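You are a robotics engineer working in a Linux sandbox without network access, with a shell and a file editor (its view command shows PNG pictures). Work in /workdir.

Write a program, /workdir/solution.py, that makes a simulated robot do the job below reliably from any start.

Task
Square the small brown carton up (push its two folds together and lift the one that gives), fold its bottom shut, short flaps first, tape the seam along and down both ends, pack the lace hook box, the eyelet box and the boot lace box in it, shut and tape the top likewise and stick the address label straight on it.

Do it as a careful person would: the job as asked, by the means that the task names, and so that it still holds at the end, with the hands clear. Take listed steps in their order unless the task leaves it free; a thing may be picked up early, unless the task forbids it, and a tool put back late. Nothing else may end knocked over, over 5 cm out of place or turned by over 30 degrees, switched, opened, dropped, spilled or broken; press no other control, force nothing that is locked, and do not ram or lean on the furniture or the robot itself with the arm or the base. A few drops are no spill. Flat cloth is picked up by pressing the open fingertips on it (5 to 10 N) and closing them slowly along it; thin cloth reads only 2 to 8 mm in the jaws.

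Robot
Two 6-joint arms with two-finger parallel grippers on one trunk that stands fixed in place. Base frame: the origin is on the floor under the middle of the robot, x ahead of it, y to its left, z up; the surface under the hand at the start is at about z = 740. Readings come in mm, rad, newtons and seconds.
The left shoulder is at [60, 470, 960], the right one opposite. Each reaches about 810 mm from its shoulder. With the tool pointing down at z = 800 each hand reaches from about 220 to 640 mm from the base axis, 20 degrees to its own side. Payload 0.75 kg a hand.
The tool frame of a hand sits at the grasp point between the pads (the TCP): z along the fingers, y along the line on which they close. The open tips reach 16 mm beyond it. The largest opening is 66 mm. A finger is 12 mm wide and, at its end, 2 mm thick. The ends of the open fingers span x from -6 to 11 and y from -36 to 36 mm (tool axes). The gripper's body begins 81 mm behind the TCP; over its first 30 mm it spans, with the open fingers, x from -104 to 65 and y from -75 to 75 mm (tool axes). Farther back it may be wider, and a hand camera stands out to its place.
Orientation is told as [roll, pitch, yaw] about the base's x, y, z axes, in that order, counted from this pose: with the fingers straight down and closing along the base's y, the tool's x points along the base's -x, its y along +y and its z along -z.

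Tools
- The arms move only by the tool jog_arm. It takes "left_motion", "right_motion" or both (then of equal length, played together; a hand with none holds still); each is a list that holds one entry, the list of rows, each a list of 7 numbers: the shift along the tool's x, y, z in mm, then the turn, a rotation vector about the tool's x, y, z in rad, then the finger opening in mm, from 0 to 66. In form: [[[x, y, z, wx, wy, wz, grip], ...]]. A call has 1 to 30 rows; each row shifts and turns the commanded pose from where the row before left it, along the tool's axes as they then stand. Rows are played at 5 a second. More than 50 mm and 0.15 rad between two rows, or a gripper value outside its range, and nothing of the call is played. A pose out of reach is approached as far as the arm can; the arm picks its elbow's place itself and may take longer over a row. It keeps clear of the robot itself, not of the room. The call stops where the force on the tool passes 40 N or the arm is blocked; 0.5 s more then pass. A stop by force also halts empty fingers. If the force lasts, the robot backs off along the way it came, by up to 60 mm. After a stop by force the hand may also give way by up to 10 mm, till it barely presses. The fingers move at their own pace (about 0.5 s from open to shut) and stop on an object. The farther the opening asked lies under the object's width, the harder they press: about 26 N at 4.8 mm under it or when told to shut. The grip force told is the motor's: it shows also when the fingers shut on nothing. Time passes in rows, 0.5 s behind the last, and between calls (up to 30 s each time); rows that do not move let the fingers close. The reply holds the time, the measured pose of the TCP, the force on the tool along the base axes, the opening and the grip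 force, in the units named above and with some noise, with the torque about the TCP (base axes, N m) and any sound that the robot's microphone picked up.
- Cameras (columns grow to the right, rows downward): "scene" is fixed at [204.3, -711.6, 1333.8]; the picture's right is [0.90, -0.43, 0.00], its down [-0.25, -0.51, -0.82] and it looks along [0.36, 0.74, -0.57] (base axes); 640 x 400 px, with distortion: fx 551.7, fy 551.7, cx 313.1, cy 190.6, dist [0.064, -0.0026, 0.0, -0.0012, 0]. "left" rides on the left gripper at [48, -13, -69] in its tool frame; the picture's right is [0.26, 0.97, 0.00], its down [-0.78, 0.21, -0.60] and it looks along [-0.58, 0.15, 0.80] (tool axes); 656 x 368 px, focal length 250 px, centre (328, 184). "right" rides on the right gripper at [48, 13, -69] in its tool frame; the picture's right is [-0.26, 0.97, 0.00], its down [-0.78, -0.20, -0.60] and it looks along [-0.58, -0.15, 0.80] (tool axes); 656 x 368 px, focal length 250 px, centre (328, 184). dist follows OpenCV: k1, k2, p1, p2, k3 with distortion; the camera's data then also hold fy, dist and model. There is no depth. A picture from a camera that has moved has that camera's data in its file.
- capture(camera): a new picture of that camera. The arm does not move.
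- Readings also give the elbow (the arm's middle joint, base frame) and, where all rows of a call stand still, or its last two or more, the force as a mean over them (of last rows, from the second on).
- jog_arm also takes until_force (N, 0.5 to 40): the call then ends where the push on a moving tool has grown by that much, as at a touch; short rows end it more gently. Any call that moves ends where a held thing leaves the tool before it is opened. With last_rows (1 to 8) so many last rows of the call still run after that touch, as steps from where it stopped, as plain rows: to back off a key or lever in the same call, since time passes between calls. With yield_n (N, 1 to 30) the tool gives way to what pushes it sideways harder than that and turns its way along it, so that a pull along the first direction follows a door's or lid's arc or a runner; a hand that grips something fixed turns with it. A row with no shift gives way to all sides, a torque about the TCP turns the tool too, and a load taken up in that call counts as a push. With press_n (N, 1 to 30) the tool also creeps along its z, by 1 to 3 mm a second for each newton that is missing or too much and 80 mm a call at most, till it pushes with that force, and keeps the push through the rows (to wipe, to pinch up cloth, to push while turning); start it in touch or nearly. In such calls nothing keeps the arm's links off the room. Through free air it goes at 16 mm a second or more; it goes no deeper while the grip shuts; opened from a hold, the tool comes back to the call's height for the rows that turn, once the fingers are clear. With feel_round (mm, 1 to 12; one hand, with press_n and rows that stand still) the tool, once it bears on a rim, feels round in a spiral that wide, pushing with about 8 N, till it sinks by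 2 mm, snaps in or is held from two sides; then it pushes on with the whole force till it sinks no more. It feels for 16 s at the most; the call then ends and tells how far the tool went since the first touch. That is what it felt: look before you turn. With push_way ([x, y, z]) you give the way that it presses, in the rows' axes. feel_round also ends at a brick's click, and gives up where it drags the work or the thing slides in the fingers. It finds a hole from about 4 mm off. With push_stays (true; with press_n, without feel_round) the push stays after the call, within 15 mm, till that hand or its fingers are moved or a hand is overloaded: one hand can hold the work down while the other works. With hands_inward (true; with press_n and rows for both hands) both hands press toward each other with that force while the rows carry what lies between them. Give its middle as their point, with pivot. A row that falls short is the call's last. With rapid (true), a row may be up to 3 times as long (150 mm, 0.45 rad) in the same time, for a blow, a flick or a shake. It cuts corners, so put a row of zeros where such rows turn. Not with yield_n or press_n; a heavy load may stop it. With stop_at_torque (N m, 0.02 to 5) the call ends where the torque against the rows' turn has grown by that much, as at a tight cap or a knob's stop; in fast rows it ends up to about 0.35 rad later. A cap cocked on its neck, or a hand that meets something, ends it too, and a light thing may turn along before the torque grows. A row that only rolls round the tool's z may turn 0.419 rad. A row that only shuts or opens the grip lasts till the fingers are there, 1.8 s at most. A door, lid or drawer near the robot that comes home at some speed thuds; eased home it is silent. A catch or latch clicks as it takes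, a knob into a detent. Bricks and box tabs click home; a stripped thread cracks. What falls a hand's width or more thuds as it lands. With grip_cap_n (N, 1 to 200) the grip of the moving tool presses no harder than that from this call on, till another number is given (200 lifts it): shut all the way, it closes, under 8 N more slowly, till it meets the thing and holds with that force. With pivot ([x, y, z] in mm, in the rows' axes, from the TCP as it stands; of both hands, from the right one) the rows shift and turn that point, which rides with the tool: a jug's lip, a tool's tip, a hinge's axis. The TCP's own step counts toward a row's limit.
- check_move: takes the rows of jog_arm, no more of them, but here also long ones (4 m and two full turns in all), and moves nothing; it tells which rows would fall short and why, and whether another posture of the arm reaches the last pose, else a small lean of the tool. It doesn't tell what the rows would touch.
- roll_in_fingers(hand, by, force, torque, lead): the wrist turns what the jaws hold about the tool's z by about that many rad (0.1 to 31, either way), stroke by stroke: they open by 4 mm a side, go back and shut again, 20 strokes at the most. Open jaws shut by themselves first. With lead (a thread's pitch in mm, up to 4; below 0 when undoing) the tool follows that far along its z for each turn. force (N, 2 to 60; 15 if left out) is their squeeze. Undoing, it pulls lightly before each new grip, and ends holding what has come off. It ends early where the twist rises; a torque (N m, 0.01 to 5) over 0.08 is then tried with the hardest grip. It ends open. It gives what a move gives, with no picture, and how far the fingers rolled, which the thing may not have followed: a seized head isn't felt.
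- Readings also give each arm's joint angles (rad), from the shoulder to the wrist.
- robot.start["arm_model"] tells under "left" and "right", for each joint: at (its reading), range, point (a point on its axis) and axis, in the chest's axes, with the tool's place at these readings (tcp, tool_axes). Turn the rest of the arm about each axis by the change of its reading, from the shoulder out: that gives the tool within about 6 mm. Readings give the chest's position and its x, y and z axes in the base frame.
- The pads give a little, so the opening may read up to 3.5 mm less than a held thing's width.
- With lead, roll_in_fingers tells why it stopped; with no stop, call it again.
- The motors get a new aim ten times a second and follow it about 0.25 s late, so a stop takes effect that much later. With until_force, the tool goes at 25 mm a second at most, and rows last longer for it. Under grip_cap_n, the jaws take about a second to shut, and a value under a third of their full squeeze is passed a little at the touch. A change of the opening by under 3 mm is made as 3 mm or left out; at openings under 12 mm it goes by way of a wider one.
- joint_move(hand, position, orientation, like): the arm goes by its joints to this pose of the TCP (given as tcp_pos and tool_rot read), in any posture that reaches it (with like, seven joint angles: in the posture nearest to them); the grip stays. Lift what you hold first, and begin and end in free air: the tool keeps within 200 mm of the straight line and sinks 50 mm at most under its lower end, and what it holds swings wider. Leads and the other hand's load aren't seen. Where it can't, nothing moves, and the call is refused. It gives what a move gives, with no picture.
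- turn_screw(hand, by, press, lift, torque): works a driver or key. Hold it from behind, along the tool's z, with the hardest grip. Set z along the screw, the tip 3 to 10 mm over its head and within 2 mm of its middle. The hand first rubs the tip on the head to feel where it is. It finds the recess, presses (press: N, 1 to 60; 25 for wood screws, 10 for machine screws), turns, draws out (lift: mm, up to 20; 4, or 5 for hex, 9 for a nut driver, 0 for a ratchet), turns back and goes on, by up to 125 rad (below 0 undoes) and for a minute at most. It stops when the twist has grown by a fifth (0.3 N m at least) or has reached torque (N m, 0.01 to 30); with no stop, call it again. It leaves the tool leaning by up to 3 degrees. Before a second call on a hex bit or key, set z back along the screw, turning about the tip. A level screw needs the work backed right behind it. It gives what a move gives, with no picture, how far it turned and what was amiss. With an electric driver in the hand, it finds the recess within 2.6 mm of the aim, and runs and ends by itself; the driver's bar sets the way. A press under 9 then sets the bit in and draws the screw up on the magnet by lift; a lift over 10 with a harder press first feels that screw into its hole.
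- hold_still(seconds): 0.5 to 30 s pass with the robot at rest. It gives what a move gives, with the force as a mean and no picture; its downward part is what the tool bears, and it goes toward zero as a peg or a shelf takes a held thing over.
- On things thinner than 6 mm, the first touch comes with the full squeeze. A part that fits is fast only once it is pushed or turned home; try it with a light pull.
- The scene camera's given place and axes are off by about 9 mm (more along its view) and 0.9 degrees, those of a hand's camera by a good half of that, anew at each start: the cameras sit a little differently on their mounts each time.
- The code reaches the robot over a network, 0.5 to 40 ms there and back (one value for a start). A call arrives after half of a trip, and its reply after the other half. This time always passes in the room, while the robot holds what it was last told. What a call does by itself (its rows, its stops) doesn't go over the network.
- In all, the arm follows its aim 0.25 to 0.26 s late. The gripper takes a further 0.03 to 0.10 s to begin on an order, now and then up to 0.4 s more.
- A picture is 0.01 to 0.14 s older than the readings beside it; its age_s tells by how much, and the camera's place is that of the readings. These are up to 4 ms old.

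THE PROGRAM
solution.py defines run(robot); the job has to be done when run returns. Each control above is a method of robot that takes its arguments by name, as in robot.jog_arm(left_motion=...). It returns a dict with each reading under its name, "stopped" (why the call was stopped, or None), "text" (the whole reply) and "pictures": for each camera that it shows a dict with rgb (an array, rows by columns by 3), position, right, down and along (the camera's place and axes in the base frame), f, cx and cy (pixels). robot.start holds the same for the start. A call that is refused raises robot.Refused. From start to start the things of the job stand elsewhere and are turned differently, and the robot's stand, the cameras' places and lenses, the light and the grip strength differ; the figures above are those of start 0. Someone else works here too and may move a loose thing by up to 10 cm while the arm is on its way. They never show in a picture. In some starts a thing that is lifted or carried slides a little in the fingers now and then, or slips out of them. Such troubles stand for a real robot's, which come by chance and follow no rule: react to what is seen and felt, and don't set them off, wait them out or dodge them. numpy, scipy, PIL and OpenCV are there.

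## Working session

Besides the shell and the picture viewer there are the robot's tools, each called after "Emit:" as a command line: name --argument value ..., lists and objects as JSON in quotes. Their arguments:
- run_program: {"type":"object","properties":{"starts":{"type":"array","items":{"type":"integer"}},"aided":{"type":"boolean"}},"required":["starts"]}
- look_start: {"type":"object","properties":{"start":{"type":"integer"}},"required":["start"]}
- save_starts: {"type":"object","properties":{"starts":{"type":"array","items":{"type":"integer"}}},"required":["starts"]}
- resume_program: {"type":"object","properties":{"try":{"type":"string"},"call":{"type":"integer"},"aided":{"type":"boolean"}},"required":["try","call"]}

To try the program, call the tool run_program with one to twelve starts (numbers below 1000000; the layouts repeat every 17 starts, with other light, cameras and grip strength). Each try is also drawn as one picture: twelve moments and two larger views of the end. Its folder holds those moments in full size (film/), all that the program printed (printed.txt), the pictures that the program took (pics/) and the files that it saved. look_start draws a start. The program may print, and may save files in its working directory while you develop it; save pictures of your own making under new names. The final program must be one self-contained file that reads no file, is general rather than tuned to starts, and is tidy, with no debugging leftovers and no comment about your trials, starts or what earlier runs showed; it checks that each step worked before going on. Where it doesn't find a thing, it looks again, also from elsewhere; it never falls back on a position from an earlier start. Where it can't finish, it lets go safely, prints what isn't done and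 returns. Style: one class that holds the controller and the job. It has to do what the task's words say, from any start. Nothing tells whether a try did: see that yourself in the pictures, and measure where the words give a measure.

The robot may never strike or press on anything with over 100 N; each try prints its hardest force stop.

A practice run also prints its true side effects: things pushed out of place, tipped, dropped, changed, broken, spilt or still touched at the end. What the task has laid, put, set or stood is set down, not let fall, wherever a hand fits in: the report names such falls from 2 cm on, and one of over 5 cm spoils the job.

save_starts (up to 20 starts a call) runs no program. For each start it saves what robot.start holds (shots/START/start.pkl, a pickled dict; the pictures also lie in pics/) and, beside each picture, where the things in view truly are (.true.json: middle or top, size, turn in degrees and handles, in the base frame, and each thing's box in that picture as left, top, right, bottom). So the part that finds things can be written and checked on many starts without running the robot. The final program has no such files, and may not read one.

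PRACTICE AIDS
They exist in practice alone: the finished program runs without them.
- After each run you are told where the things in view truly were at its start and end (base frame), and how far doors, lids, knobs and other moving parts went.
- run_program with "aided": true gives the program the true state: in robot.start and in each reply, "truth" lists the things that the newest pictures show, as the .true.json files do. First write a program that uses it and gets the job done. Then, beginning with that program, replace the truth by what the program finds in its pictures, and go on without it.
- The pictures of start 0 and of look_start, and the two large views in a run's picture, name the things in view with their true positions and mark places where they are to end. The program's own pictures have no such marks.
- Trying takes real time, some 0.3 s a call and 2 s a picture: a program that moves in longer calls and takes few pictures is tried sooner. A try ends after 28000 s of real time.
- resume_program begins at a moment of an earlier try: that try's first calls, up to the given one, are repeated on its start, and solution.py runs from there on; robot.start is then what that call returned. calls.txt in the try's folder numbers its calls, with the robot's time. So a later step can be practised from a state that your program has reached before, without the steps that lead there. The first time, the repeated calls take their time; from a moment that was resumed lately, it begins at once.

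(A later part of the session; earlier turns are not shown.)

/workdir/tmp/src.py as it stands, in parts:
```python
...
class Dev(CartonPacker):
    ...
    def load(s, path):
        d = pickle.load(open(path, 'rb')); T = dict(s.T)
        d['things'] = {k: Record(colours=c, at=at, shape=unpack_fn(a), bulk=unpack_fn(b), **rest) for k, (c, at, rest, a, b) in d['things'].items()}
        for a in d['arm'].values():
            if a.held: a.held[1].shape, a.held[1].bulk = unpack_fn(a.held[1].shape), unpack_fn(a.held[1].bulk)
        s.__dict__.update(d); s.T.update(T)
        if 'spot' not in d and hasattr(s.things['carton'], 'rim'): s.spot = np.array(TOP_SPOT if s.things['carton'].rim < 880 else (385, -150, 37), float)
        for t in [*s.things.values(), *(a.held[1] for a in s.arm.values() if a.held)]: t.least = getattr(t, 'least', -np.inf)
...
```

```bash
cd /workdir && sed -n 359,456p runs/098_start197/log.txt | grep -v "\.set_down" | cut -c1-215 | sed 's/leftB: 90, frontB: 90, backB: 90, rightB: 90/B90/' | head -100
```

```text
[496 1016s] ===== pack2
[500 1022s]   measure carton [85, 86] from [ 367.2 -178.2   53.3   93.1    3.     1.7    0.9   15. ] to [ 367.  -178.    53.3   93.     2.9    2.     0.9   13.8] sup 0.95 sh 0.88 TRUE [ 362.4 -181.6  792. ] 52.0 til
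[500 1022s]   choose right (0, 76, 22, -4) room 16 [ 66.  45.  57. -13.  73.  70.] 0.0s
[502 1028s]   measure boot lace box [87] from [329.   28.5  -0.9 749. ] to [325.9  28.2  -0.5 749. ] sup 1.00 sh 0.92 TRUE [327.0, 26.0, 764.0] -91.0 tilt 0
[503 1029s]    .pick:1804  R tip[352.1 28.6 791.1] m[2.9 0.6 0.3] F[-2 -1 5] 
[504 1030s]    .settle:498  R tip[349.3 28 788.9] m[0.1 0.1 -1.9] F[1 1 4] 
[505 1030s]    .settle:498  R tip[345.7 27 787.9] m[-3.4 -1 -2.8] F[0 1 -4] 
[506 1031s]    .settle:498  R tip[349.6 28.5 790 ] m[0.4 0.5 -0.7] F[10 22 -4] 
[507 1033s]    .pick:1806  R tip[351.8 29.8 769.7] m[2.7 1.8 3.9] F[1 1 3] 
[508 1034s]    .settle:498  R tip[350  28 764.1] m[0.9 0.1 -1.6] F[-2 -6 3] 
[509 1034s]    .settle:498  R tip[347.8 28.1 766.6] m[-1.3 0.2 0.8] F[-9 -19  2] 
[510 1035s]    .settle:498  R tip[348.8 29.3 766.7] m[-0.3 1.3 0.9] F[-1 0 5] 
[511 1037s]    .fingers:513  R tip[349.4 28.7 766.5] m[0.2 0.7 0.7] F[-7 -15  4] w42.6 g32.5 
[512 1039s]    .pick:1811  R tip[348.5 27.5 834.1] m[-0.7 -0.4 -1.6] F[-0 0 -8] w42.6 g32.5 
[512 1039s]   choose right 1 room 83 [ 41.  10.  95.   9.  64. -40.] 0.0s
[514 1044s]    .settle:498  R tip[373.2 -155.8 954.8] m[1.4 -0.4 -0.5] F[11 10 -1] w42.6 g32.8 
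[515 1045s]    .settle:498  R tip[371.9 -156.4 955 ] m[0.1 -1.1 -0.3] F[12 10 -1] w42.6 g32.4 
[516 1046s]    .pack:1891  R tip[371.6 -154.5 886.4] m[-0.2 0.8 1.1] F[2 1 4] w42.6 g32.6 
[517 1049s]    .pack:1892  R tip[347.6 -164.5 885.7] m[-0.8 -0.4 0.4] F[-11 -9 -2] w42.6 g32.7 
[518 1051s]    .pack:1894  R tip[347.5 -162.4 827.4] m[-1  1.7 2.1] F[2 2 4] w42.6 g32.6 
[519 1052s]    .settle:498  R tip[348.5 -163.6 825.1] m[0  0.6 -0.2] F[1 1 4] w42.6 g33.0 
[520 1053s]    .pack:1896  R tip[348.3 -164.9 803 ] m[-0.1 -0.7 0.2] F[2 2 4] w42.6 g33.0 
[521 1055s]    .fingers:513  R tip[348.5 -164.4 802.4] m[0 -0.3 -0.4] F[2 1 4] 
[522 1056s]    .pack:1901  R tip[348.6 -165.6 825.2] m[0.2 -1.4 -0.1] F[-2 -0 -9] 
[523 1058s]    .pack:1901  R tip[348.3 -165.9 884.7] m[-0.1 -1.7 -0.6] F[-1 0 -8] 
[524 1060s]    .pack:1901  R tip[348.7 -166.8 953.8] m[0.2 -2.6 -1.5] F[0 0 -7] 
[526 1063s]   measure boot lace box [88] from [ 367.  -178.   143.3  783. ] to [ 364.1 -176.6  148.1  783. ] sup 0.68 sh 0.89 TRUE [362.0, -178.0, 795.0] 54.0 tilt 3
[527 1064s] SAVED /workdir/tmp/ck/1063.8_3712_-1870_pack2 call 527
[527 1064s] ===== crease2
[527 1064s]   choose right (1, 0) room 18 [ 46.  48.  35.   7.  98. -97.] 0.0s
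[529 1070s]    .fold_short_flap:1423  R tip[434.5 -52 897.7] m[0.3 2.7 4.7] F[18 18 1] 
[530 1070s]    .settle:498  R tip[433.5 -54.4 889.7] m[-0.6 0.4 -3.3] F[16 16 -0] 
[531 1071s]    .settle:498  R tip[433.8 -54.4 893.7] m[-0.4 0.3 0.7] F[3 3 -4] 
[532 1073s]    .fold_short_flap:1427  R tip[415.3 -81.3 894.6] m[1.2 0.2 -1.4] F[18 18 -1] w20.4 g0.1 TRUE [ 358.4 -186.6  792. ] 52.0 tilt 90 W 87.4 {'leftB': 90, 'frontB': 90, 'backB': 90, 'rightB': 90, 'rightT': 
[533 1074s]    .fold_short_flap:1427  R tip[408 -92.1 893.5] m[2.6 1.1 4.5] F[15 16 2] TRUE [ 352.4 -193.6  792. ] 52.0 tilt 90 W 87.4 {'leftB': 90, 'frontB': 90, 'backB': 90, 'rightB': 90, 'rightT': 17}
[534 1076s]    .fold_short_flap:1427  R tip[402.8 -98.2 884.4] m[2.4 1.8 9.4] F[14 14 4] TRUE [ 346.4 -199.6  792. ] 52.0 tilt 90 W 87.4 {'leftB': 90, 'frontB': 90, 'backB': 90, 'rightB': 90, 'rightT': 25}
[535 1077s]    .fold_short_flap:1427  R tip[402.7 -98.7 867.3] m[3.9 3.3 10.3] F[6 6 11] w65.0 g0.0 TRUE [ 340.4 -207.6  792. ] 52.0 tilt 90 W 87.4 {'leftB': 90, 'frontB': 90, 'backB': 90, 'rightB': 90, 'rightT': 34
[536 1079s]    .fold_short_flap:1433  R tip[400.1 -103  895.2] m[1.2 -1 -1.8] F[-0 -0 -7] TRUE [ 333.4 -216.6  792. ] 52.0 tilt 90 W 87.4 {'leftB': 90, 'frontB': 90, 'backB': 90, 'rightB': 90, 'rightT': 14}
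[537 1080s]    .fold_short_flap:1434  R tip[400.8 -103.2 984.6] m[1.9 -1.2 -2.4] F[-1 -2 -7] 
[541 1088s]   measure carton [89, 90] from [ 367.  -178.    53.3   93.     2.9   25.     0.9   13.8] to [ 338.4 -212.    52.7   90.5    1.2   17.4    2.7    1.4] sup 0.79 sh 0.84 TRUE [ 333.4 -216.6  792. ] 52.0 til
[541 1088s]   choose right (1, 0) room 68 [  36.  -18.  130.    7.   70. -109.] 0.0s
[543 1096s]    .fold_short_flap:1423  R tip[239 -310  894.1] m[1.5 1.3 1.1] F[1 0 5] 
[544 1097s]    .settle:498  R tip[237.6 -310.8 890.7] m[0.1 0.5 -2.3] F[-1 -2 2] 
[545 1097s]    .settle:498  R tip[236 -312.6 890.3] m[-1.4 -1.2 -2.7] F[-0  0 -10] 
[546 1098s]    .settle:498  R tip[239.3 -310.4 895.1] m[1.8 1 2.1] F[2 2 -7] 
[547 1100s]    .fold_short_flap:1427  R tip[258.2 -285  898.1] m[0.4 -0.3 2.1] F[-10 -9 -3] w20.4 g0.1 TRUE [ 337.4 -212.6  792. ] 52.0 tilt 90 W 87.4 {'leftB': 90, 'frontB': 90, 'backB': 90, 'leftT': 8, 'rightB': 9
[548 1101s]    .fold_short_flap:1427  R tip[267.7 -271.7 893.5] m[1.1 1.5 4.5] F[-9 -9 4] TRUE [ 343.4 -204.6  792. ] 52.0 tilt 90 W 87.4 {'leftB': 90, 'frontB': 90, 'backB': 90, 'leftT': 20, 'rightB': 90, 'rightT':
[549 1103s]    .fold_short_flap:1427  R tip[274.3 -264.6 880.8] m[2.6 1.8 5.8] F[-7 -8 6] TRUE [ 351.4 -195.6  792. ] 52.0 tilt 90 W 87.4 {'leftB': 90, 'frontB': 90, 'backB': 90, 'leftT': 30, 'rightB': 90, 'rightT':
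[550 1104s]    .fold_short_flap:1427  R tip[276.1 -261.8 863.8] m[2.9 2.6 6.8] F[1 -1 11] w65.2 g0.0 TRUE [ 357.4 -186.6  792. ] 52.0 tilt 90 W 87.4 {'leftB': 90, 'frontB': 90, 'backB': 90, 'leftT': 45, 'rightB': 90
[551 1106s]    .fold_short_flap:1433  R tip[274.4 -263.8 900.4] m[1.2 0.6 3.4] F[1 -1 -8] TRUE [ 361.7 -181.6  792. ] 51.0 tilt 90 W 87.4 {'leftB': 90, 'frontB': 90, 'backB': 90, 'leftT': 20, 'rightB': 90, 'rightT':
[552 1107s]    .fold_short_flap:1434  R tip[273.3 -265.2 989.6] m[0.1 -0.8 2.6] F[1 0 -7] 
[556 1114s]   measure carton [91, 92] from [ 338.4 -212.    52.7   90.5    1.2   17.4    2.7   25. ] to [ 354.5 -171.9   60.5   85.8   -6.6   16.2    1.5   25. ] sup 0.68 sh 0.96 TRUE [ 361.7 -181.6  792. ] 51.0 til
[556 1114s]   choose right (1, 0) room 26 [  49.   46.   38.    7.   97. -101.] 0.0s
[559 1124s]    .fold_short_flap:1423  R tip[405.8 -36.2 895.5] m[-1  2.8 2.5] F[12 14 2] 
[560 1124s]    .settle:498  R tip[407 -39.7 894.7] m[0.2 -0.8 1.7] F[2 3 4] 
[561 1125s]    .settle:498  R tip[406.6 -40.1 890.8] m[-0.2 -1.1 -2.2] F[-4 -5 2] 
[562 1126s]    .settle:498  R tip[406.9 -37.8 890.9] m[0.1 1.2 -2.1] F[12 13 2] 
[563 1128s]    .fold_short_flap:1427  R tip[391.3 -66.3 894.6] m[1  1.8 -1.4] F[15 17 1] 
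[564 1129s]    .fold_short_flap:1427  R tip[384 -76.4 891 ] m[0.9 4.3 2 ] F[15 17 0] TRUE [ 360.4 -183.6  792. ] 52.0 tilt 90 W 87.4 {'leftB': 90, 'frontB': 90, 'backB': 90, 'leftT': 20, 'rightB': 90, 'rightT': 27}
[565 1130s]    .fold_short_flap:1427  R tip[381 -83.2 883.7] m[2.1 5 8.7] F[10 14 3] TRUE [ 356.4 -191.6  792. ] 52.0 tilt 90 W 87.4 {'leftB': 90, 'frontB': 90, 'backB': 90, 'leftT': 20, 'rightB': 90, 'rightT': 37}
[566 1132s]    .fold_short_flap:1427  R tip[379.7 -86.8 863 ] m[1.9 3.5 6 ] F[1 2 10] TRUE [ 353.2 -197.6  792. ] 53.0 tilt 90 W 87.4 {'leftB': 90, 'frontB': 90, 'backB': 90, 'leftT': 19, 'rightB': 90, 'rightT': 57}
[567 1134s]    .fold_short_flap:1427  R tip[380.9 -87.2 825.5] m[3.6 4 16.5] F[4 3 26] TRUE [ 353.2 -197.6  792. ] 53.0 tilt 90 W 87.4 {'leftB': 90, 'frontB': 90, 'backB': 90, 'leftT': 19, 'rightB': 90, 'rightT': 11
[568 1141s]    .fingers:513  R tip[381.2 -87.7 825.2] m[3.9 3.5 16.2] F[-0 -1 25] w34.0 g33.6 TRUE [ 362.2 -184.6  792. ] 53.0 tilt 90 W 87.4 {'leftB': 90, 'frontB': 90, 'backB': 90, 'leftT': 19, 'rightB': 90, 'righ
[569 1157s]    .wait 65.9 33.7 33.3 TRUE [ 362.2 -184.6  792. ] 53.0 tilt 90 W 87.4 {'leftB': 90, 'frontB': 90, 'backB': 90, 'leftT': 19, 'rightB': 90, 'rightT': 115}
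[570 1159s]    .fingers:513  R tip[381.6 -86 821.2] m[4.4 5.2 12.2] F[-3 -5 15] TRUE [ 361.2 -187.6  792. ] 53.0 tilt 90 W 87.4 {'leftB': 90, 'frontB': 90, 'backB': 90, 'leftT': 19, 'rightB': 90, 'rightT': 114}
[571 1161s]    .fold_short_flap:1433  R tip[379 -89.8 849.3] m[1.7 1.4 0.3] F[-1 0 -6] TRUE [ 361.2 -187.6  792. ] 53.0 tilt 90 W 87.4 {'leftB': 90, 'frontB': 90, 'backB': 90, 'leftT': 19, 'rightB': 90, 'rightT': 80
[572 1162s]    .fold_short_flap:1434  R tip[378.6 -90.5 937.6] m[1.3 0.7 -1.4] F[-1 0 -8] TRUE [ 361.2 -187.6  792. ] 53.0 tilt 90 W 87.4 {'leftB': 90, 'frontB': 90, 'backB': 90, 'leftT': 19, 'rightB': 90, 'rightT':
[576 1170s]   measure carton [93, 94] from [ 354.5 -171.9   60.5   85.8   -6.6   90.     1.5   25. ] to [ 360.5 -183.1   55.4   91.3   -0.1   90.     3.3   25. ] sup 0.68 sh 0.91 TRUE [ 361.2 -187.6  792. ] 53.0 til
[576 1170s]   choose right (1, 0) room 68 [  37.  -11.  123.    7.   70. -111.] 0.0s
[578 1177s]    .fold_short_flap:1423  R tip[266.5 -285.2 895.4] m[2.2 2.2 2.4] F[1 0 6] 
[579 1178s]    .settle:498  R tip[265.3 -287.5 892.2] m[1 -0.1 -0.8] F[8 4 1] 
[580 1180s]    .fold_short_flap:1427  R tip[283.9 -261.8 896 ] m[0.6 -1.9 -0 ] F[-8 -7 -1] 
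[581 1181s]    .fold_short_flap:1427  R tip[292.9 -248.4 888.6] m[1.4 -0.5 -0.4] F[-9 -8 1] TRUE [ 361.2 -187.6  792. ] 53.0 tilt 90 W 87.4 {'leftB': 90, 'frontB': 90, 'backB': 90, 'leftT': 31, 'rightB': 90, 'rightT
[582 1183s]    .fold_short_flap:1427  R tip[298.2 -240.3 877.3] m[1.8 0.6 2.3] F[-9 -7 5] TRUE [ 364.2 -182.6  792. ] 53.0 tilt 90 W 87.4 {'leftB': 90, 'frontB': 90, 'backB': 90, 'leftT': 47, 'rightB': 90, 'rightT':
[583 1184s]    .fold_short_flap:1427  R tip[299.8 -236.5 860 ] m[2 2.3 3 ] F[4 2 10] TRUE [ 368.2 -176.6  792. ] 53.0 tilt 90 W 87.4 {'leftB': 90, 'frontB': 90, 'backB': 90, 'leftT': 65, 'rightB': 90, 'rightT': 68}
[584 1187s]    .fold_short_flap:1427  R tip[299.9 -236.5 810.9] m[1.6 1.5 1.9] F[4 2 8] TRUE [ 368.2 -176.6  792. ] 53.0 tilt 90 W 87.4 {'leftB': 90, 'frontB': 90, 'backB': 90, 'leftT': 125, 'rightB': 90, 'rightT': 
[585 1188s]   !! jog_arm ['stopped in row 4 (right hand): the held thing left the tool; the commanded pose is now the measured one'] [ 0.3 -0.8 -0.5] [1.6 2.3 0.8]
[585 1188s]    .fingers:513  R tip[298.2 -237.7 809.5] m[0 0 0] F[2 2 1] TRUE [ 368.4 -178.6  792. ] 52.0 tilt 90 W 87.4 {'leftB': 90, 'frontB': 90, 'backB': 90, 'leftT': 152, 'rightB': 90, 'rightT': 68}
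[586 1204s]    .wait 65.9 19.3 1.9 TRUE [ 368.4 -178.6  792. ] 52.0 tilt 90 W 87.4 {'leftB': 90, 'frontB': 90, 'backB': 90, 'leftT': 151, 'rightB': 90, 'rightT': 68}
[587 1206s]    .fingers:513  R tip[298.4 -238  809.8] m[0.2 -0.3 0.3] F[-2 -2 0] TRUE [ 368.4 -178.6  792. ] 52.0 tilt 90 W 87.4 {'leftB': 90, 'frontB': 90, 'backB': 90, 'leftT': 127, 'rightB': 90, 'rightT': 68}
[588 1208s]    .fold_short_flap:1433  R tip[297.1 -239.1 847.7] m[-1.1 -1.4 -1.8] F[-1 -0 -8] TRUE [ 368.4 -178.6  792. ] 52.0 tilt 90 W 87.4 {'leftB': 90, 'frontB': 90, 'backB': 90, 'leftT': 91, 'rightB': 90, 'righ
[589 1210s]    .fold_short_flap:1434  R tip[297.2 -239.1 937.1] m[-1 -1.4 -2.4] F[-0 0 -8] 
[598 1225s]   measure carton [95, 96, 97] from [ 360.5 -183.1   55.4   91.3   -0.1   90.     3.3   90. ] to [ 373.3 -175.8   52.6   93.     3.1   90.     0.8   90. ] sup 0.89 sh 0.93 TRUE [ 368.4 -178.6  792. ] 52.0
[599 1227s] SAVED /workdir/tmp/ck/1226.8_3753_-5962_crease2 call 599
[599 1227s] ===== tape2
[603 1232s]   measure tape gun [98, 99] from [ 525.7 -490.3  -16.4  769. ] to [ 532.  -503.3  -20.1  769. ] sup 0.65 sh 0.93 TRUE [519.0, -511.0, 769.0] -21.0 tilt 0
[603 1232s]   choose right ((58, 66), 0) room 28 [  19.   37.   61.   27.  101. -123.] 0.0s
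[605 1240s]   choose left ((38, 36), 0) room 41 [ 82.  36.  73. -54.  43.  77.] 0.0s
[607 1246s]    .face_flaps:1386  L tip[283.4 -146.2 891.5] m[-0.3 1  0 ] F[-3 19 2] R tip[452.1 -218.9 899.3] m[-0.7 0.4 -1.2] F[18 5 -0] 
[608 1248s]   !! jog_arm ['stopped in row 9 (left hand): the force on the tool passed its limit at 40 N (the readings are from after the stop); the commanded pose is now the measured one'] [-1.8 -8.1  1. ] [-2.  -1.
[608 1248s]    .shut_long_flaps:1457  L tip[288.9 -180.9 885.9] m[0 0 0] F[-2 -8 1] R tip[439.8 -218.4 888.6] m[0 0 0] F[-2 -2 -1] TRUE [ 369.2 -179.6  792. ] 53.0 tilt 90 W 87.4 {'leftB': 90, 'frontB': 90, 'backB':
[608 1248s] TROUBLE tape2 the move was stopped (stopped in row 9 (left hand): the force on the tool passed its limit at 40 N (the readings are from after the stop); the commanded pose is now the measured one) @shut_
[609 1251s]    .fingers:513  R tip[440.1 -218.7 888.7] m[0.4 -0.3 0.1] F[-1 -2 -2] TRUE [ 370.2 -179.6  792. ] 53.0 tilt 90 W 87.4 {'leftB': 90, 'frontB': 90, 'backB': 90, 'leftT': 91, 'frontT': 11, 'rightB': 90, 'r
[614 1263s]    .fingers:513  L tip[288.9 -180.1 884.4] m[-0  0.8 -1.5] F[-2 -0 -1] TRUE [ 374.2 -182.4  792. ] 56.0 tilt 90 W 87.4 {'leftB': 90, 'frontB': 90, 'backB': 90, 'leftT': 91, 'frontT': 4, 'rightB': 90, 'ri
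[618 1274s]    .fingers:513  R tip[354.9 -595.9 1098 ] m[-0.9 -0.8 -1.7] F[1 -1 1] TRUE [ 374.2 -182.4  792. ] 56.0 tilt 90 W 87.4 {'leftB': 90, 'frontB': 90, 'backB': 90, 'leftT': 91, 'rightB': 90, 'rightT': 68}
[621 1280s]    .fingers:513  L tip[380.3 469.2 1098 ] m[-0.8 -0.8 -1.6] F[0 -1 2] 
[630 1298s]   measure carton [100, 101, 102] from [ 373.3 -175.8   52.6   93.     3.1   90.     0.8   90. ] to [ 378.8 -180.7   56.3   93.4    3.1   90.     1.2   81.4] sup 0.89 sh 0.92 TRUE [ 374.2 -182.4  792. ] 5
[630 1298s] ===== tape2
```

```bash
cd /workdir && cat src/60_shut.py
```

```text
    # ---------------------------------------------------------------------------------------------------- flaps

    def by_carton(self, along, across, up=0):
        """A point by the standing carton: from the middle of its upper creases toward its far end, left and up."""
        carton = self.things['carton']
        x, y, yaw, corner = carton.at[:4]
        return np.r_[x, y, carton.rim + up] + along * level(yaw) + across * level(yaw + corner)

    def on_flap(self, flap, angle, radius, axes, aside=0, gap=0):
        """The pose with the fingertips on the outside of a flap (right, far, left, near) that is folded this far."""
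        inward = level(self.things['carton'].at[2] + 90 + 90 * flap)
        crease = self.by_carton(*((0, -SHORT), (LONG, 0), (0, SHORT), (-LONG, 0))[flap], -CARD * (flap % 2))
        face = blend(-inward, Z, angle)
        gap += CARD + 5 * abs(axes[:, 0] @ face)
        return tip_at(crease + aside * np.cross(inward, Z) + radius * blend(Z, inward, angle) + gap * face, axes)

    def pushing(self, flap, angle, dips, roll, aside=0, gap=0):
        """The pose of a hand that folds a flap from behind; it dips more steeply as the flap goes down."""
        axes = pointing(self.things['carton'].at[2] + 90 + 90 * flap, np.interp(angle, (0, 90), dips), roll)
        return self.on_flap(flap, angle, np.interp(angle, (0, 90), ((57, 52, 48, 52)[flap], 47)), axes, aside, gap)

    def face_flaps(self, pushers, opening):
        """Bring each hand behind its flap; gives for each its pose as a function of the flap's angle."""
        poses = {}
        for hand, (flap, aside, *choices) in pushers.items():
            first = min(self.things['carton'].at[4 + flap], 0)

            def way(dips, roll):
                behind = self.pushing(flap, first, dips, roll, aside, 30)
                return [shifted(behind, 40 * Z), behind] + [self.pushing(flap, a, dips, roll, aside) for a in (0, 50, 100)]

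            dips, roll = self.prepare(hand, ((choice, way(*choice)) for choice in product(*choices)), ['carton'], opening)
            poses[hand] = partial(self.pushing, flap, dips=dips, roll=roll, aside=aside)
        self.move(**{hand: poses[hand](min(self.things['carton'].at[4 + pushers[hand][0]], 0), gap=12) for hand in poses})
        self.settle(*poses)
        return poses

    def fold_both(self, poses, left, right):
        """Fold two flaps at once, each from one angle to another; one that is right down is also pressed on."""
        count = int(max(np.ptp(left), np.ptp(right)) / 5) + 2
        self.play(**{hand: [(*poses[hand](a), -np.interp(a, (98, 100), (0, 7)) * Z) for a in np.linspace(*span, count)]
                     for hand, span in (('left', left), ('right', right))})

    def start_short_flaps(self):
        """Fold both short flaps in at once, since one hand alone would only push the empty carton away."""
        poses = self.face_flaps(SHORT_PUSHERS, 40)
        self.fold_both(poses, (0, 95), (0, 95))
        self.wait(3)
        self.fold_both(poses, (95, 35), (95, 35))
        self.things['carton'].at[[5, 7]] = 50
        for hand in SIDE:
            self.withdraw(hand, 70)
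            self.park(hand)
        self.inspect('carton', 'right', 'left')
        if min(self.things['carton'].at[[5, 7]]) < 20:
            raise RuntimeError('a short flap still stands')

    def fold_short_flap(self, flap, crease):
        """Fold a short flap in; to crease it, squeeze it toward its wall, so far that it springs back only to level."""
        carton = self.things['carton']

        def pose(side, lean, opening, inside, up):
            leaning = turn(-np.interp(up, (17, 53), (0, lean)) * level(carton.at[2] + 90))
            point = self.by_carton((2 - flap) * (LONG - inside), 20 * side, up - CARD)
            leading = FINGERTIP + (2 - flap) * side * opening / 2 * Y
            return tip_at(point, leaning @ pointing(carton.at[2] + 90 * side, 83), leading)

        ways = ((stance, [pose(*stance, *station) for station in [(12, -34, 95), *FOLDING, STRADDLING]])
                for stance in product((1, -1), (0, 12)))
        stance = self.prepare('right', ways, ['carton'], 12)
        self.move(right=pose(*stance, *FOLDING[0]))
        self.settle('right')
        for station in FOLDING[1:] + [STRADDLING] * crease:
            self.arm['right'].grip = float(station[0])
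            self.move(5, right=pose(*stance, *station))
        squeezed = False
        if crease and self.miss('right')[2] < 24:
            self.fingers('right', 19)
            squeezed = self.wait(15)['right_grasp_force'] > 0.7
            self.fingers('right', 66)
        self.nudge('right', 40 * Z, 6)
        self.nudge('right', 90 * Z)
        if crease and not squeezed:
            raise RuntimeError('the fingers missed the short flap')
        carton.at[4 + flap] = 90 if crease else 25

    def crease_short_flaps(self):
        """A flap that still stands is stiff and takes the carton along, so it is first only bent."""
        standing = [flap for flap in (1, 3) if self.things['carton'].at[4 + flap] < 30]
        for flap, crease in [*product(standing, [False]), (1, True), (3, True)]:
            self.fold_short_flap(flap, crease)
            self.inspect('carton', *(SIDE if crease and flap == 3 else ['right']))

    def holding(self, along, across, up, heading, force=0):
        """The pose of the open left fingertips on the shut long flaps."""
        axes = pointing(self.things['carton'].at[2] - 90 + heading, 35)
        return (*tip_at(self.by_carton(along, across, up), axes, FINGERTIP + 5 * X), -force * Z)

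    def shut_long_flaps(self):
        """Fold the long flaps down, and leave the left hand on them with a fingertip on each."""
        carton = self.things['carton']
        poses = self.face_flaps(LONG_PUSHERS, 50)
        lead = 'left' if carton.at[6] > 30 > carton.at[4] else 'right'
        first = 35 if max(carton.at[[4, 6]]) < 30 else 10
        self.fold_both(poses, (0, first), (0, first))
        if max(np.linalg.norm(self.miss(hand)) for hand in SIDE) > 19:
            self.fold_both(poses, (first, -10), (first, -10))
            self.caught = True
            raise RuntimeError('a long flap catches on a short one')
        for leading, following in (((first, 70), (first, 20)), ((70, 100), (20, 15)), ((100, 100), (15, 98))):
            self.fold_both(poses, **{lead: leading, other(lead): following})
        self.arm['left'].grip = 66.0
        self.move(8, left=self.holding(-45, 14, 0, -22))
        self.move(5, left=self.holding(*ON_SEAM))
        self.move(5, 4, left=self.holding(*ON_SEAM, 20))
        carton.at[4:8] = 90
        self.withdraw('right', 100)
        views = [self.peek('right', self.by_carton(0, 0, -40), carton.at[2] + 45, 45, 330), self.snap('scene')]
        before = self.by_carton(0, 0)
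        seen = self.recognise('carton', views, carton.at)
        carton.at[4:8] = 90
        if not seen or self.miss('left')[2] > 14 or abs((self.by_carton(0, 0) - before) @ level(carton.at[2] + 90)) > 28:
            raise RuntimeError('the long flaps are not held shut')

    # --------------------------------------------------------------------------------------------------- taping

    def place_of(self, name):
        at = self.things[name].at
        return np.r_[at[:2], at[3]], yawed(at[2])

    def take_up(self, hand, name, grip, weight=0):
        """Note that the hand now holds a thing; grip is the tool's pose in the thing's axes."""
        arm = self.arm[hand]
        arm.held, arm.grasp = (name, self.things.pop(name)), grip
        thing = arm.held[1]
        points = (dots((thing.bulk or thing.shape)(np.zeros(4))) - grip[0]) @ grip[1]
        points = points[np.linalg.norm(points, axis=1) > 30]
        arm.spheres = np.c_[points, np.full(len(points), 3)][::len(points) // 150 + 1]
        arm.loads = [((GUN_ROLL - grip[0]) @ grip[1], weight * Z)]

    def put_down(self, hand):
        """Note that the hand holds its thing no longer; gives the thing."""
        arm = self.arm[hand]
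        (name, thing), arm.held = arm.held, None
        arm.spheres, arm.loads, arm.tip = np.zeros((0, 4)), [], FINGERTIP
        self.things[name] = thing
        return thing

    @staticmethod
    def tipping_gun(at):
        """The poses in which the hand rolls the gun from its side to upright, just above the place where it lies."""
        point, axes = absolute((np.r_[at[:2], at[3]], yawed(at[2])), GUN_GRASP)
        body, poses = (np.vstack(GUN_BODY) - GUN_GRIP) @ GUN_GRASP[1], []
        for angle in range(0, 91, 5):
            rolled = axes @ yawed(angle)
            poses.append((np.r_[point[:2], TABLE + 27 + 0.35 * angle - (body @ rolled[2]).min()], rolled))
        return poses

    def gun_way(self, back):
        """How the right hand comes down on the lying gun, goes on till its body pushes the handle's end, and lifts it."""
        place, offsets = self.place_of('tape gun'), ([-back, 0, 75], [-8, 0, 12], [-4, 0, 0], [18, 0, 0])
        lifting = [shifted(pose, 10 * place[1][:, 0]) for pose in self.tipping_gun(self.things['tape gun'].at)]
        return [absolute(place, (GUN_GRIP + off, pointing(0, 35))) for off in offsets] + lifting

    def fetch_gun(self):
        """Take the gun so that the handle's end comes to bear under the gripper's body when it is lifted."""
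        arm = self.arm['right']
        _, near, astride, pushed, lifted, *tipping = self.reach_for('right', 'tape gun', self.gun_way, [(24,), (14,), (6,)], 54)
        self.move(right=near)
        self.settle('right')
        self.move(5, right=astride)
        self.move(5, right=pushed)
        ahead = self.place_of('tape gun')[1][:, 0]
        self.nudge('right', (self.miss('right') @ ahead - 7.5) * ahead, 3)
        self.settle('right', within=1)
        if not 16 < self.fingers('right', 0) < 28:
            raise RuntimeError("the fingers missed the gun's handle")
        if self.gun_home is None:
            self.gun_home = self.things['tape gun'].at
        self.take_up('right', 'tape gun', GUN_GRASP, GUN_WEIGHT)
        arm.tip, self.aside = (GUN_ROLLER - GUN_GRIP) @ arm.grasp[1], -3
        self.move(8, right=lifted)
        self.play(right=tipping)

    def rolling(self, along, up, pitch, load=0, press=0):
        """The pose that has the gun's roller at this place on the seam's line, with the gun's nose down by pitch.

        Load 1 is a firm push toward the far end, press a force downward; the hand turns against the twist that
        they give the gun in the fingers.
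        """
        yaw, lever = self.things['carton'].at[2], spin(1, np.radians(pitch)) @ UPRIGHT @ (GUN_ROLLER - GUN_GRIP)
        twist = GUN_TWIST * (load + press / GUN_PUSH * lever[0] / lever[2])
        axes = yawed(yaw) @ spin(1, np.radians(pitch - twist)) @ UPRIGHT @ GUN_GRASP[1]
        roller = self.by_carton(along, self.aside, CARD + up)
        return roller - yawed(yaw) @ lever, axes, GUN_PUSH * load * level(yaw) - press * Z

    def far_way(self, pitch, up):
        """The gun's way from behind the carton up its far wall and onto the top."""
        stations = (WALL + 28, 10, 64), (WALL + 12, up, pitch), (WALL, -9, pitch - 6, -1), (WALL + 4, 26, pitch - 6)
        return [self.rolling(*station)[:2] for station in stations]

    def near_way(self, pitch):
        """The gun's way along the top, down the near wall and away."""
        stations = ((82, 12, 63), (-88, 12, pitch + 3), (-WALL - 8, 16, pitch), (-WALL - 8, -20, pitch),
                    (-WALL, -52, pitch, 1), (-WALL - 12, -45, 48), (-WALL - 12, 45, 48))
        return [self.rolling(*station)[:2] for station in stations]

    def roll(self, *stations, step=6):
        for station in stations:
            self.move(step, 3, right=self.rolling(*station))

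    def press_on(self, lifted, pressed, least, most):
        """Roll to the station pressed(load), ever more firmly, till tape is heard to pay out; gives that load, or 0.

        The gun may have shifted in the fingers, so the roller is also lifted and tried to either side of its aim.
        """
        rips, middle = self.heard.count('rip'), self.aside
        for load, aside in dict.fromkeys((min(max(load, least), most), aside) for load, aside in PRESSINGS):
            before = self.aside
            try:
                if before != middle + aside:
                    self.roll(lifted)
                    if self.heard.count('rip') == rips:
                        self.aside = middle + aside
                        self.roll(lifted)
                self.roll(pressed(load))
            except Unreachable:
                self.aside = before
            if self.heard.count('rip') > rips:
                self.aside += 6 * np.sign(self.aside - middle)
                return load
        self.aside = middle
        return 0

    def roll_on_top(self, along, pitch):
        self.press_on((along, 20, pitch), lambda load: (along, 12, pitch, 0, 12 * load), 0.9, 1.1)

    def roll_on_wall(self, end, up, pitch, least):
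        """Roll to this height on the far (1) or near (-1) wall; gives the load under which the tape stuck."""
        load = self.press_on((end * WALL, up, pitch), lambda load: (end * WALL, up, pitch, -end * load), least, 1.5)
        if not load:
            raise RuntimeError('the tape did not stick')
        return load

    def touch_wall(self, end, up, pitch):
        """Stick the tape to a wall; gives a load under which it goes on sticking."""
        load = max(self.roll_on_wall(end, up, pitch, 0.45) + 0.15, 0.9)
        self.roll((end * WALL, up, pitch, -end * load))
        return load

    def sight_gun(self):
        """See from the scene camera how far the roller stands beside the seam, and aim off by that much."""
        carton, (point, axes) = self.things['carton'], self.pose('right')
        left = level(carton.at[2] + 90)

        def gun(aside, swing):
            turned = axes @ GUN_GRASP[1].T @ spin(1, np.radians(swing))
            return point + aside * left - turned @ GUN_GRIP, turned

        def shape(at):
            return placed(carton.shape(carton.at), np.r_[at[:2], 0], np.eye(3)) + placed(GUN_OUTLINE, *gun(*at[2:]))

        both = Record(shape=shape, colours=('card', 'amber', 'red', 'cloth'), spread=(6, 6, 4, 4), least=-np.inf)
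        at, support = self.measure([self.snap('scene')], both, np.zeros(4))
        origin, turned = gun(*at[2:])
        off = (origin + turned @ GUN_ROLLER - self.by_carton(0, 0) - np.r_[at[:2], 0]) @ left
        if support > 0.5:
            if abs(off - self.aside) > 28 + 8 * self.retries:
                raise RuntimeError('the gun has turned in the fingers')
            self.aside -= off

    def start_tape(self):
        """Roll the tape up the far wall and onto the top."""
        carton = self.things['carton']
        ways = ((far, self.far_way(*far) + self.near_way(near)) for far in FAR_STARTS for near in NEAR_PITCHES)
        pitch, up = self.prepare('right', ways, ['carton', 'left'], enough=8)
        self.move(12, right=self.rolling(WALL + 12, up, pitch))
        self.settle('right')
        self.sight_gun()
        self.roll((WALL + 12, up, pitch))
        self.heard = ''
        load = self.touch_wall(1, up, pitch)
        self.aside += 6
        self.roll_on_wall(1, -9, pitch - 6, load)
        along = level(carton.at[2])
        carton.at[:2] += along[:2] * np.clip(self.miss('right') @ along, -15, 0)
        self.roll((WALL + 4, -9, pitch - 6), (WALL + 4, 26, pitch - 6), (84, 26, pitch - 6), step=8)
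        self.roll_on_top(84, pitch - 6)
        if self.miss('right')[2] < -13:
            raise RuntimeError('the roller did not get onto the top')

    def round_near_edge(self, pitch):
        """Take the roller over the top's near edge; it stays high if the carton has been drawn along."""
        carton = self.things['carton']
        for _ in range(3):
            self.roll((-WALL - 8, 14, pitch))
            free = min(self.miss('right')[2], 9)
            self.roll((-WALL - 8, -6, pitch))
            if self.miss('right')[2] < max(9, free + 5):
                return self.roll((-WALL - 6, -20, pitch))
            self.roll((-WALL - 8, 12, pitch))
            carton.at[:2] -= 12 * level(carton.at[2])[:2]
        raise RuntimeError('the roller did not get past the edge')

    def finish_tape(self):
        """With the left hand moved aside, roll the tape along the seam and down the near wall, and cut it there."""
        for station in ((-54, 2, 14, -25), (-45, 65, 20, -18), (0, 55, 20, 0)):
            self.move(12, left=self.holding(*station))
        self.move(6, left=self.holding(*BY_SEAM, 13))
        ways = ((pitch, self.near_way(pitch)) for pitch in NEAR_PITCHES)
        pitch = self.choose('right', ways, ['carton', 'left'], enough=6).choice or NEAR_PITCHES[-1]
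        for along in (40, -3, -45, -88):
            self.roll_on_top(along, np.interp(along, (-88, -20, 82), (pitch + 3, 52, 63)))
        self.roll((-92, 16, pitch + 1))
        self.move(6, 3, left=self.holding(*BY_SEAM, 20))
        self.round_near_edge(pitch)
        load = self.touch_wall(-1, -22, pitch)
        self.torn = 'snap' in self.heard
        load = self.roll_on_wall(-1, -52, pitch, load)
        for tipped in (50, 58, 66):
            if self.heard.rfind('rip') > self.heard.rfind('snap'):
                self.roll((-WALL, -52, tipped, load), step=5)
        self.roll((-WALL - 12, -45, 48), (-WALL - 12, 45, 48), step=12)
        self.move(6, left=self.holding(0, 55, 12, 0))
        self.withdraw('left')

    def return_gun(self):
        """Lay the gun down where it was first taken from, or a little ahead if that is tight by the robot's base.

        It is rolled onto its side only just above the table, since it swings down then if it has slid in the fingers.
        """
        at = self.gun_home + [np.clip(468 - self.gun_home[0], 0, 22), 0, 0, 0]
        rest = absolute((np.r_[at[:2], at[3]], yawed(at[2])), GUN_GRASP)
        way = self.tipping_gun(at)[::-1]
        self.travel('right', self.choose('right', [(None, way)], ['table']).start)
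        self.play(right=way)
        self.set_down('right', rest, 24)
        self.put_down('right').at, self.gun_home = at, None
        self.fingers('right', 54)
        self.move(10, right=shifted(rest, yawed(at[2]) @ [-8, 0, 12]))
        self.move(right=shifted(rest, yawed(at[2]) @ [-10, 0, 85]))

    def taped(self):
        """Whether the flaps are shut and tape shows along the seam and down the ends, wherever a camera faces them."""
        views = self.inspect('carton', 'right', 'left', dip=35)
        yaw = self.things['carton'].at[2]
        stations = [(along, CARD, Z) for along in range(-90, 91, 45)]
        stations += [(end * (LONG + CARD), -down, end * level(yaw)) for end in (1, -1) for down in (10, 28)]
        for along, up, normal in stations:
            points, contrasts = np.array([self.by_carton(along, across, up) for across in (-8, 8, -52, -44, 44, 52)]), []
            for view in views:
                lens = self.lens(view)
                pixels = self.project(view, lens, points).T[::-1]
                if unit(lens[0] - points[0]) @ normal > 0.4 and map_coordinates(view.bright, pixels, order=1).min() > 35:
                    amber = map_coordinates(cv2.blur(view.chroma[..., 0] - view.chroma[..., 1], (3, 3)), pixels, order=1)
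                    contrasts.append(amber[:2].min() - np.median(amber[2:]))
            if max(contrasts, default=1) < 0.15:
                return False
        return not self.flaps_open()

    def flaps_open(self):
        return min(self.things['carton'].at[[4, 6]]) < 66

    def shut_and_tape(self):
        """Shut the flaps on top and tape them, as far as that is still to do."""
        if self.flaps_open() or self.torn or not self.taped():
            self.inspect('tape gun', 'right', dip=70, distance=330)
            if self.caught:
                self.crease_short_flaps()
                self.caught = False
            self.shut_long_flaps()
            self.fetch_gun()
            self.start_tape()
            self.finish_tape()
            self.return_gun()
            self.park('left')
            if self.torn or not self.taped():
                raise RuntimeError('the tape does not run along the seam and down both ends in one piece')
        elif self.gun_home is not None:
            self.inspect('tape gun', 'right', dip=70, distance=330)
            self.fetch_gun()
            self.return_gun()

    # ---------------------------------------------------------------------------------------------- turning over

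    def clamping(self, hand, spot, roll, part, lift, gap=0, force=0):
        """The pose of a hand on its long wall, when this part of the carton's half turn to the spot is done."""
        at = self.things['carton'].at
        yaw = at[2] + (spot[2] - at[2]) * part - 12 * np.sin(np.pi * part)
        inward = level(yaw + 90 * SIDE[hand])
        turned = turn(180 * part * level(yaw - 90))
        low = (brick((-LONG - CARD, 0, -FLAP - 36), (LONG + CARD, 0, 68.5)) @ (turned @ yawed(yaw)).T)[:, 2].min()
        middle = np.r_[at[:2] + (spot[:2] - at[:2]) * part, TABLE - low + lift]
        wall, dip = middle - inward * (SHORT + CARD + gap), 10 - 0.22 * lift
        if hand == 'left':
            return (*tip_at(wall, pointing(yaw - 90, dip, roll), FINGERTIP - 5 * X), force * inward)
        up = turn(roll * inward) @ turned[:, 2]
        axes = frame(blend(inward, -up, dip * (1 - 2 * part)), up)
        return (*tip_at(wall - inward * 5 * abs(axes[:, 0] @ inward), axes), force * inward)

    def turning_ways(self, spot, part=1):
        """For each hand, its opening and the ways in which it could do this part of the half turn."""
        def way(hand, roll):
            pose = partial(self.clamping, hand, spot, roll)
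            turning = [pose(t, 22) for t in np.linspace(0, part, int(8 * part) + 1)]
            return [shifted(pose(0, 0, 25), 60 * Z), pose(0, 0, 25), *turning] + [pose(1, 0, 20)] * (part == 1)

        return [(hand, opening, [(roll, way(hand, roll)) for roll in rolls])
                for hand, opening, rolls in (('right', 56, CLAMP_ROLLS), ('left', 0, [0]))]

    def turn_over(self):
        """Clamp the carton between both hands and turn it end over end; the shut left fingers are its pivot."""
        if self.things['carton'].shape is upturned_carton:
            spot = self.free_spot((*self.things['carton'].at[:2], TURNED_YAW), upright_carton, self.turning_ways)
            pose = {hand: partial(self.clamping, hand, spot, self.prepare(hand, ways, ['carton'], opening))
                    for hand, opening, ways in self.turning_ways(spot)}

            def both(*where):
                return {hand: pose[hand](*where) for hand in SIDE}

            self.move(**both(0, 0, 25))
            self.settle(*SIDE)
            self.move(8, **both(0, 0, 1))
            self.move(8, 4, **both(0, 0, 0, 18))
            self.move(5, **both(0, 22, 0, 18))
            self.play(**{hand: [pose[hand](t, 22, 0, 18) for t in np.linspace(0, 1, 46)] for hand in SIDE})
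            lowering, clear = [(both(1, lift, 0, 18), both(1, lift)) for lift in (12, 7, 3, -1)], both(1, 0, 20)
            self.stands(upright_carton, spot, TABLE + CARD + 2 * HIGH - 1)
            for clamped, loose in lowering:
                self.move(4, **clamped)
                if max(self.miss(hand)[2] for hand in SIDE) > 9:
                    break
            self.move(4, 3, **loose)
            self.move(10, **clear)
            for hand in SIDE:
                self.nudge(hand, 130 * Z)
        self.inspect('carton', 'right', 'left')
```

```bash
cd /workdir && cat > dev/t49.py <<'E'
import sys,pickle,glob,numpy as np
np.set_printoptions(precision=1,suppress=True,linewidth=200)
def lev(a): a=np.radians(a); return np.array([np.cos(a),np.sin(a),0])
for d in sorted(glob.glob(f'/workdir/runs/{sys.argv[1]}*')):
    S=pickle.load(open(d+'/shots.pkl','rb')); print(d[-12:]); last=None
    for s in S:
        if s['stage'] not in('pack2','crease2'): continue
        T=s['T']; t=T['small brown carton']; W=T['left wall']['now']; u=lev(t['yaw']); v=-np.cross([0,0,1],u); c=np.array(t['centre'],float)+v*1.75+(u*np.cos(np.radians(W))+v*np.sin(np.radians(W)))*70
        e=s['things']['carton']; far=u*np.sign(u@lev(e[2])); B=np.c_[far,np.cross([0,0,1],far),[0,0,1]]
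        o=''
        for k in ('boot lace box','eyelet box','lace hook box'):
            if k in s['fresh']:
                b=T[k]; p=(np.array(b['centre'])-c)@B
                if abs(p[1])<90: o+=f" {k[:4]}{p[:2]} z{b['centre'][2]:.0f} y{(b['yaw']-t['yaw']+90)%180-90:.0f} t{b['tilt']}"
        if o and o!=last: print('  ',s['n'],s['stage'],o)
        last=o or last
E
python3 dev/t49.py 098 | cut -c1-150 | head -120
```

```text
098_start187
   568 pack2  eyel[34.4 20. ] z763 y1 t0 lace[-39.2  19.6] z765 y-1 t0
   612 pack2  boot[-0.1  2.7] z796 y-1 t5 eyel[34.4 20. ] z763 y1 t0 lace[-39.2  19.6] z765 y-1 t0
   626 crease2  boot[1.3 2.5] z796 y-2 t5 eyel[35.  19.2] z763 y1 t0 lace[-38.6  18.8] z765 y-1 t0
   640 crease2  boot[0.3 2.1] z796 y-2 t4 eyel[33.7 19.4] z763 y1 t0 lace[-41.9  18.7] z765 y-1 t0
   642 crease2  boot[0.3 2.1] z796 y-2 t4 eyel[33.7 19.4] z763 y1 t0
   660 crease2  boot[11.1  4.2] z794 y-1 t1 eyel[40.9 21. ] z763 y0 t0
   679 crease2  boot[6.2 4.2] z796 y-1 t4 eyel[34.7 21.4] z763 y2 t0
098_start188
   639 pack2  eyel[35.7 20.6] z763 y2 t0 lace[-36.7  18.6] z765 y1 t0
   669 pack2  eyel[35.7 20.6] z763 y2 t0
   695 pack2  boot[3.9 2.9] z796 y2 t5 eyel[35.7 20.6] z763 y2 t0 lace[-36.7  18.6] z765 y1 t0
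   709 crease2  boot[10.9  3.8] z794 y2 t0 eyel[39.4 20.9] z763 y3 t0 lace[-32.2  18.3] z765 y1 t9
   723 crease2  boot[11.7  4.4] z794 y2 t0
   742 crease2  boot[16.5  3.1] z794 y3 t0
   762 crease2  boot[16.8  3.3] z794 y3 t0
098_start189
   547 pack2  eyel[36.5 16.5] z763 y1 t0 lace[-34.2  14.6] z765 y1 t0
   573 pack2  eyel[36.5 16.5] z763 y1 t0
   599 pack2  boot[3.6 0.8] z795 y3 t3 eyel[36.5 16.5] z763 y1 t0 lace[-34.2  14.6] z765 y1 t4
   613 crease2  boot[12.6  0.4] z794 y3 t1 eyel[40.3 16.8] z763 y2 t0 lace[-26.8  13.8] z764 y2 t7
   627 crease2  boot[11.4  2. ] z794 y2 t1
   643 crease2  boot[14.6  3.5] z794 y3 t1 eyel[43.1 18.4] z763 y0 t0
   661 crease2  boot[13.8  2.9] z794 y3 t1 eyel[36.7 19. ] z763 y0 t0
   664 crease2  boot[13.8  2.9] z794 y3 t1
098_start190
   676 pack2  eyel[36.9 19. ] z763 y3 t0 lace[-35.1  14.8] z765 y-1 t0
   726 pack2  boot[ 3.6 -9.9] z796 y1 t4 eyel[36.9 19. ] z763 y3 t0 lace[-34.3  15.4] z765 y-1 t1
   740 crease2  boot[ 9.4 -9.7] z795 y1 t1 eyel[37.4 18.1] z763 y3 t0 lace[-31.1  15.3] z765 y-2 t8
   754 crease2  boot[ 12.2 -10.1] z794 y1 t0 eyel[36.6 17.5] z763 y2 t0 lace[-31.9  14.7] z765 y-2 t8
   756 crease2  boot[ 12.2 -10.1] z794 y1 t0 eyel[36.6 17.5] z763 y2 t0
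   772 crease2  boot[16.6 -9.4] z794 y2 t0 eyel[38.2 18.7] z763 y3 t0
   792 crease2  boot[15.2 -8.2] z794 y3 t0 eyel[32.8 19.6] z763 y5 t0
098_start191
   468 pack2  eyel[34.8 22.6] z763 y1 t0 lace[-37.8  21.8] z765 y-1 t0
   521 pack2  boot[-1.   2.4] z796 y0 t5 eyel[34.8 22.6] z763 y1 t0 lace[-37.8  21.8] z765 y-1 t0
   533 crease2  boot[8.8 2.5] z795 y2 t1 eyel[39.1 22. ] z763 y0 t0 lace[-29.7  21.5] z765 y0 t8
   548 crease2  boot[8.  1.9] z795 y2 t1
   568 crease2  boot[15.2  4.9] z794 y3 t1 eyel[40.4 24.8] z763 y-1 t0
   586 crease2  boot[11.3  5.5] z794 y3 t1 eyel[34.5 24.7] z763 y0 t0
   589 crease2  boot[11.3  5.5] z794 y3 t1
098_start192
   485 pack2  eyel[38.8 20.8] z763 y2 t0 lace[-28.6  18.8] z765 y1 t8
   490 pack2  eyel[38.8 20.8] z763 y2 t0
   515 pack2  boot[ 5.1 -0.9] z795 y2 t2 eyel[38.8 20.8] z763 y2 t0 lace[-28.6  18.8] z765 y1 t8
   528 crease2  boot[ 8.7 -0.7] z795 y1 t2 eyel[42.4 21. ] z763 y2 t0 lace[-24.2  19.6] z764 y0 t7
   541 crease2  boot[ 8.5 -0.3] z795 y2 t2 eyel[40.3 20.7] z763 y2 t0 lace[-25.5  18.8] z764 y2 t7
   543 crease2  boot[ 8.5 -0.3] z795 y2 t2 eyel[40.3 20.7] z763 y2 t0
   561 crease2  boot[14.5  2.4] z794 y2 t1 eyel[46.8 22.6] z763 y0 t0
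   581 crease2  boot[11.1  2.5] z795 y4 t2 eyel[41.9 23.2] z763 y3 t0
098_start193
   555 pack2  eyel[36.6 25.4] z763 y2 t0 lace[-34.6  21.8] z765 y2 t0
   607 pack2  boot[3.7 4.3] z795 y2 t3 eyel[36.6 25.4] z763 y2 t0 lace[-33.2  21.6] z765 y2 t4
   620 crease2  boot[10.3  3.7] z795 y2 t1 eyel[40.7 24.9] z763 y1 t0 lace[-26.6  21.8] z764 y1 t7
   634 crease2  boot[10.9  3.4] z795 y3 t1
   654 crease2  boot[14.6  4.4] z794 y2 t1 eyel[45.9 25.9] z763 y0 t0
   673 crease2  boot[10.7  6.5] z795 y3 t2 eyel[42.5 27.6] z763 y0 t0
098_start194
   499 pack2  eyel[36.2 20.6] z763 y0 t0 lace[-35.4  19.2] z765 y0 t0
   547 pack2  boot[2.6 0.3] z795 y1 t3 eyel[36.2 20.6] z763 y0 t0 lace[-34.  19.] z765 y0 t4
   560 crease2  boot[11.1  1. ] z795 y2 t1 eyel[39.9 20.9] z763 y1 t0 lace[-28.1  18.6] z764 y1 t8
   574 crease2  boot[10.3  0.3] z795 y2 t1
   594 crease2  boot[16.1  1.1] z794 y2 t1 eyel[44.1 20.4] z763 y1 t0
   612 crease2  boot[11.7  2. ] z794 y2 t1 eyel[40. 21.] z763 y1 t0
098_start195
   498 pack2  eyel[36.7 23.4] z763 y-1 t0 lace[-35.7  21.4] z765 y-1 t0
   544 pack2  boot[4.6 2.9] z795 y1 t3 eyel[36.7 23.4] z763 y-1 t0 lace[-34.3  21.2] z765 y-1 t3
   557 crease2  boot[11.   2.7] z794 y2 t1 eyel[39.5 23. ] z763 y-1 t0 lace[-29.3  21.3] z764 y0 t8
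   571 crease2  boot[10.2  2.1] z794 y2 t1
   590 crease2  boot[16.   2.8] z794 y2 t1
   609 crease2  boot[10.1  3.9] z794 y2 t1
098_start196
   517 pack2  eyel[39. 22.] z763 y3 t0 lace[-34.9  16.5] z765 y1 t0
   545 pack2  eyel[39. 22.] z763 y3 t0
   570 pack2  boot[2.3 2.8] z795 y3 t3 eyel[39. 22.] z763 y3 t0 lace[-33.5  16.3] z765 y1 t3
   584 crease2  boot[10.9  2.8] z794 y3 t1 eyel[42.6 22.2] z763 y2 t0 lace[-27.7  16.8] z764 y1 t7
   598 crease2  boot[9.5 3.1] z794 y3 t1
   618 crease2  boot[15.   2.2] z794 y3 t1 eyel[46.2 22.3] z763 y2 t0
   638 crease2  boot[9.3 3.5] z795 y2 t2 eyel[39.8 22.8] z763 y2 t0
098_start197
   498 pack2  eyel[37.2 23.3] z763 y3 t0 lace[-35.5  17.2] z765 y0 t0
   502 pack2  eyel[37.2 23.3] z763 y3 t0
   526 pack2  boot[2.6 2.6] z795 y2 t3 eyel[37.2 23.3] z763 y3 t0 lace[-34.1  17.1] z765 y0 t4
   539 crease2  boot[11.   1.5] z794 y3 t1 eyel[40.6 22.1] z763 y3 t0 lace[-28.5  16.4] z764 y0 t8
   554 crease2  boot[11.6  2.6] z794 y3 t0 eyel[37.2 23.3] z763 y2 t0
   574 crease2  boot[17.2  3.1] z794 y3 t0 eyel[39.3 23.6] z763 y1 t0
   592 crease2  boot[17.6  2.9] z794 y3 t0
098_start198
   530 pack2  eyel[39.9 19.8] z763 y2 t0 lace[-32.6  14.1] z765 y0 t0
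   577 pack2  boot[4.6 0.4] z795 y4 t2 eyel[39.9 19.8] z763 y2 t0 lace[-31.2  13.9] z765 y0 t6
   590 crease2  boot[12.3  0.3] z795 y4 t1 eyel[43.6 20.2] z763 y2 t0 lace[-25.   14.8] z764 y1 t7
   604 crease2  boot[ 9.3 -0.7] z794 y3 t1
   623 crease2  boot[16.6 -0.8] z794 y3 t0 eyel[42.9 20.8] z763 y3 t0
   641 crease2  boot[17.1 -1.1] z794 y2 t0 eyel[36. 22.] z763 y4 t0
   644 crease2  boot[17.1 -1.1] z794 y2 t0
```

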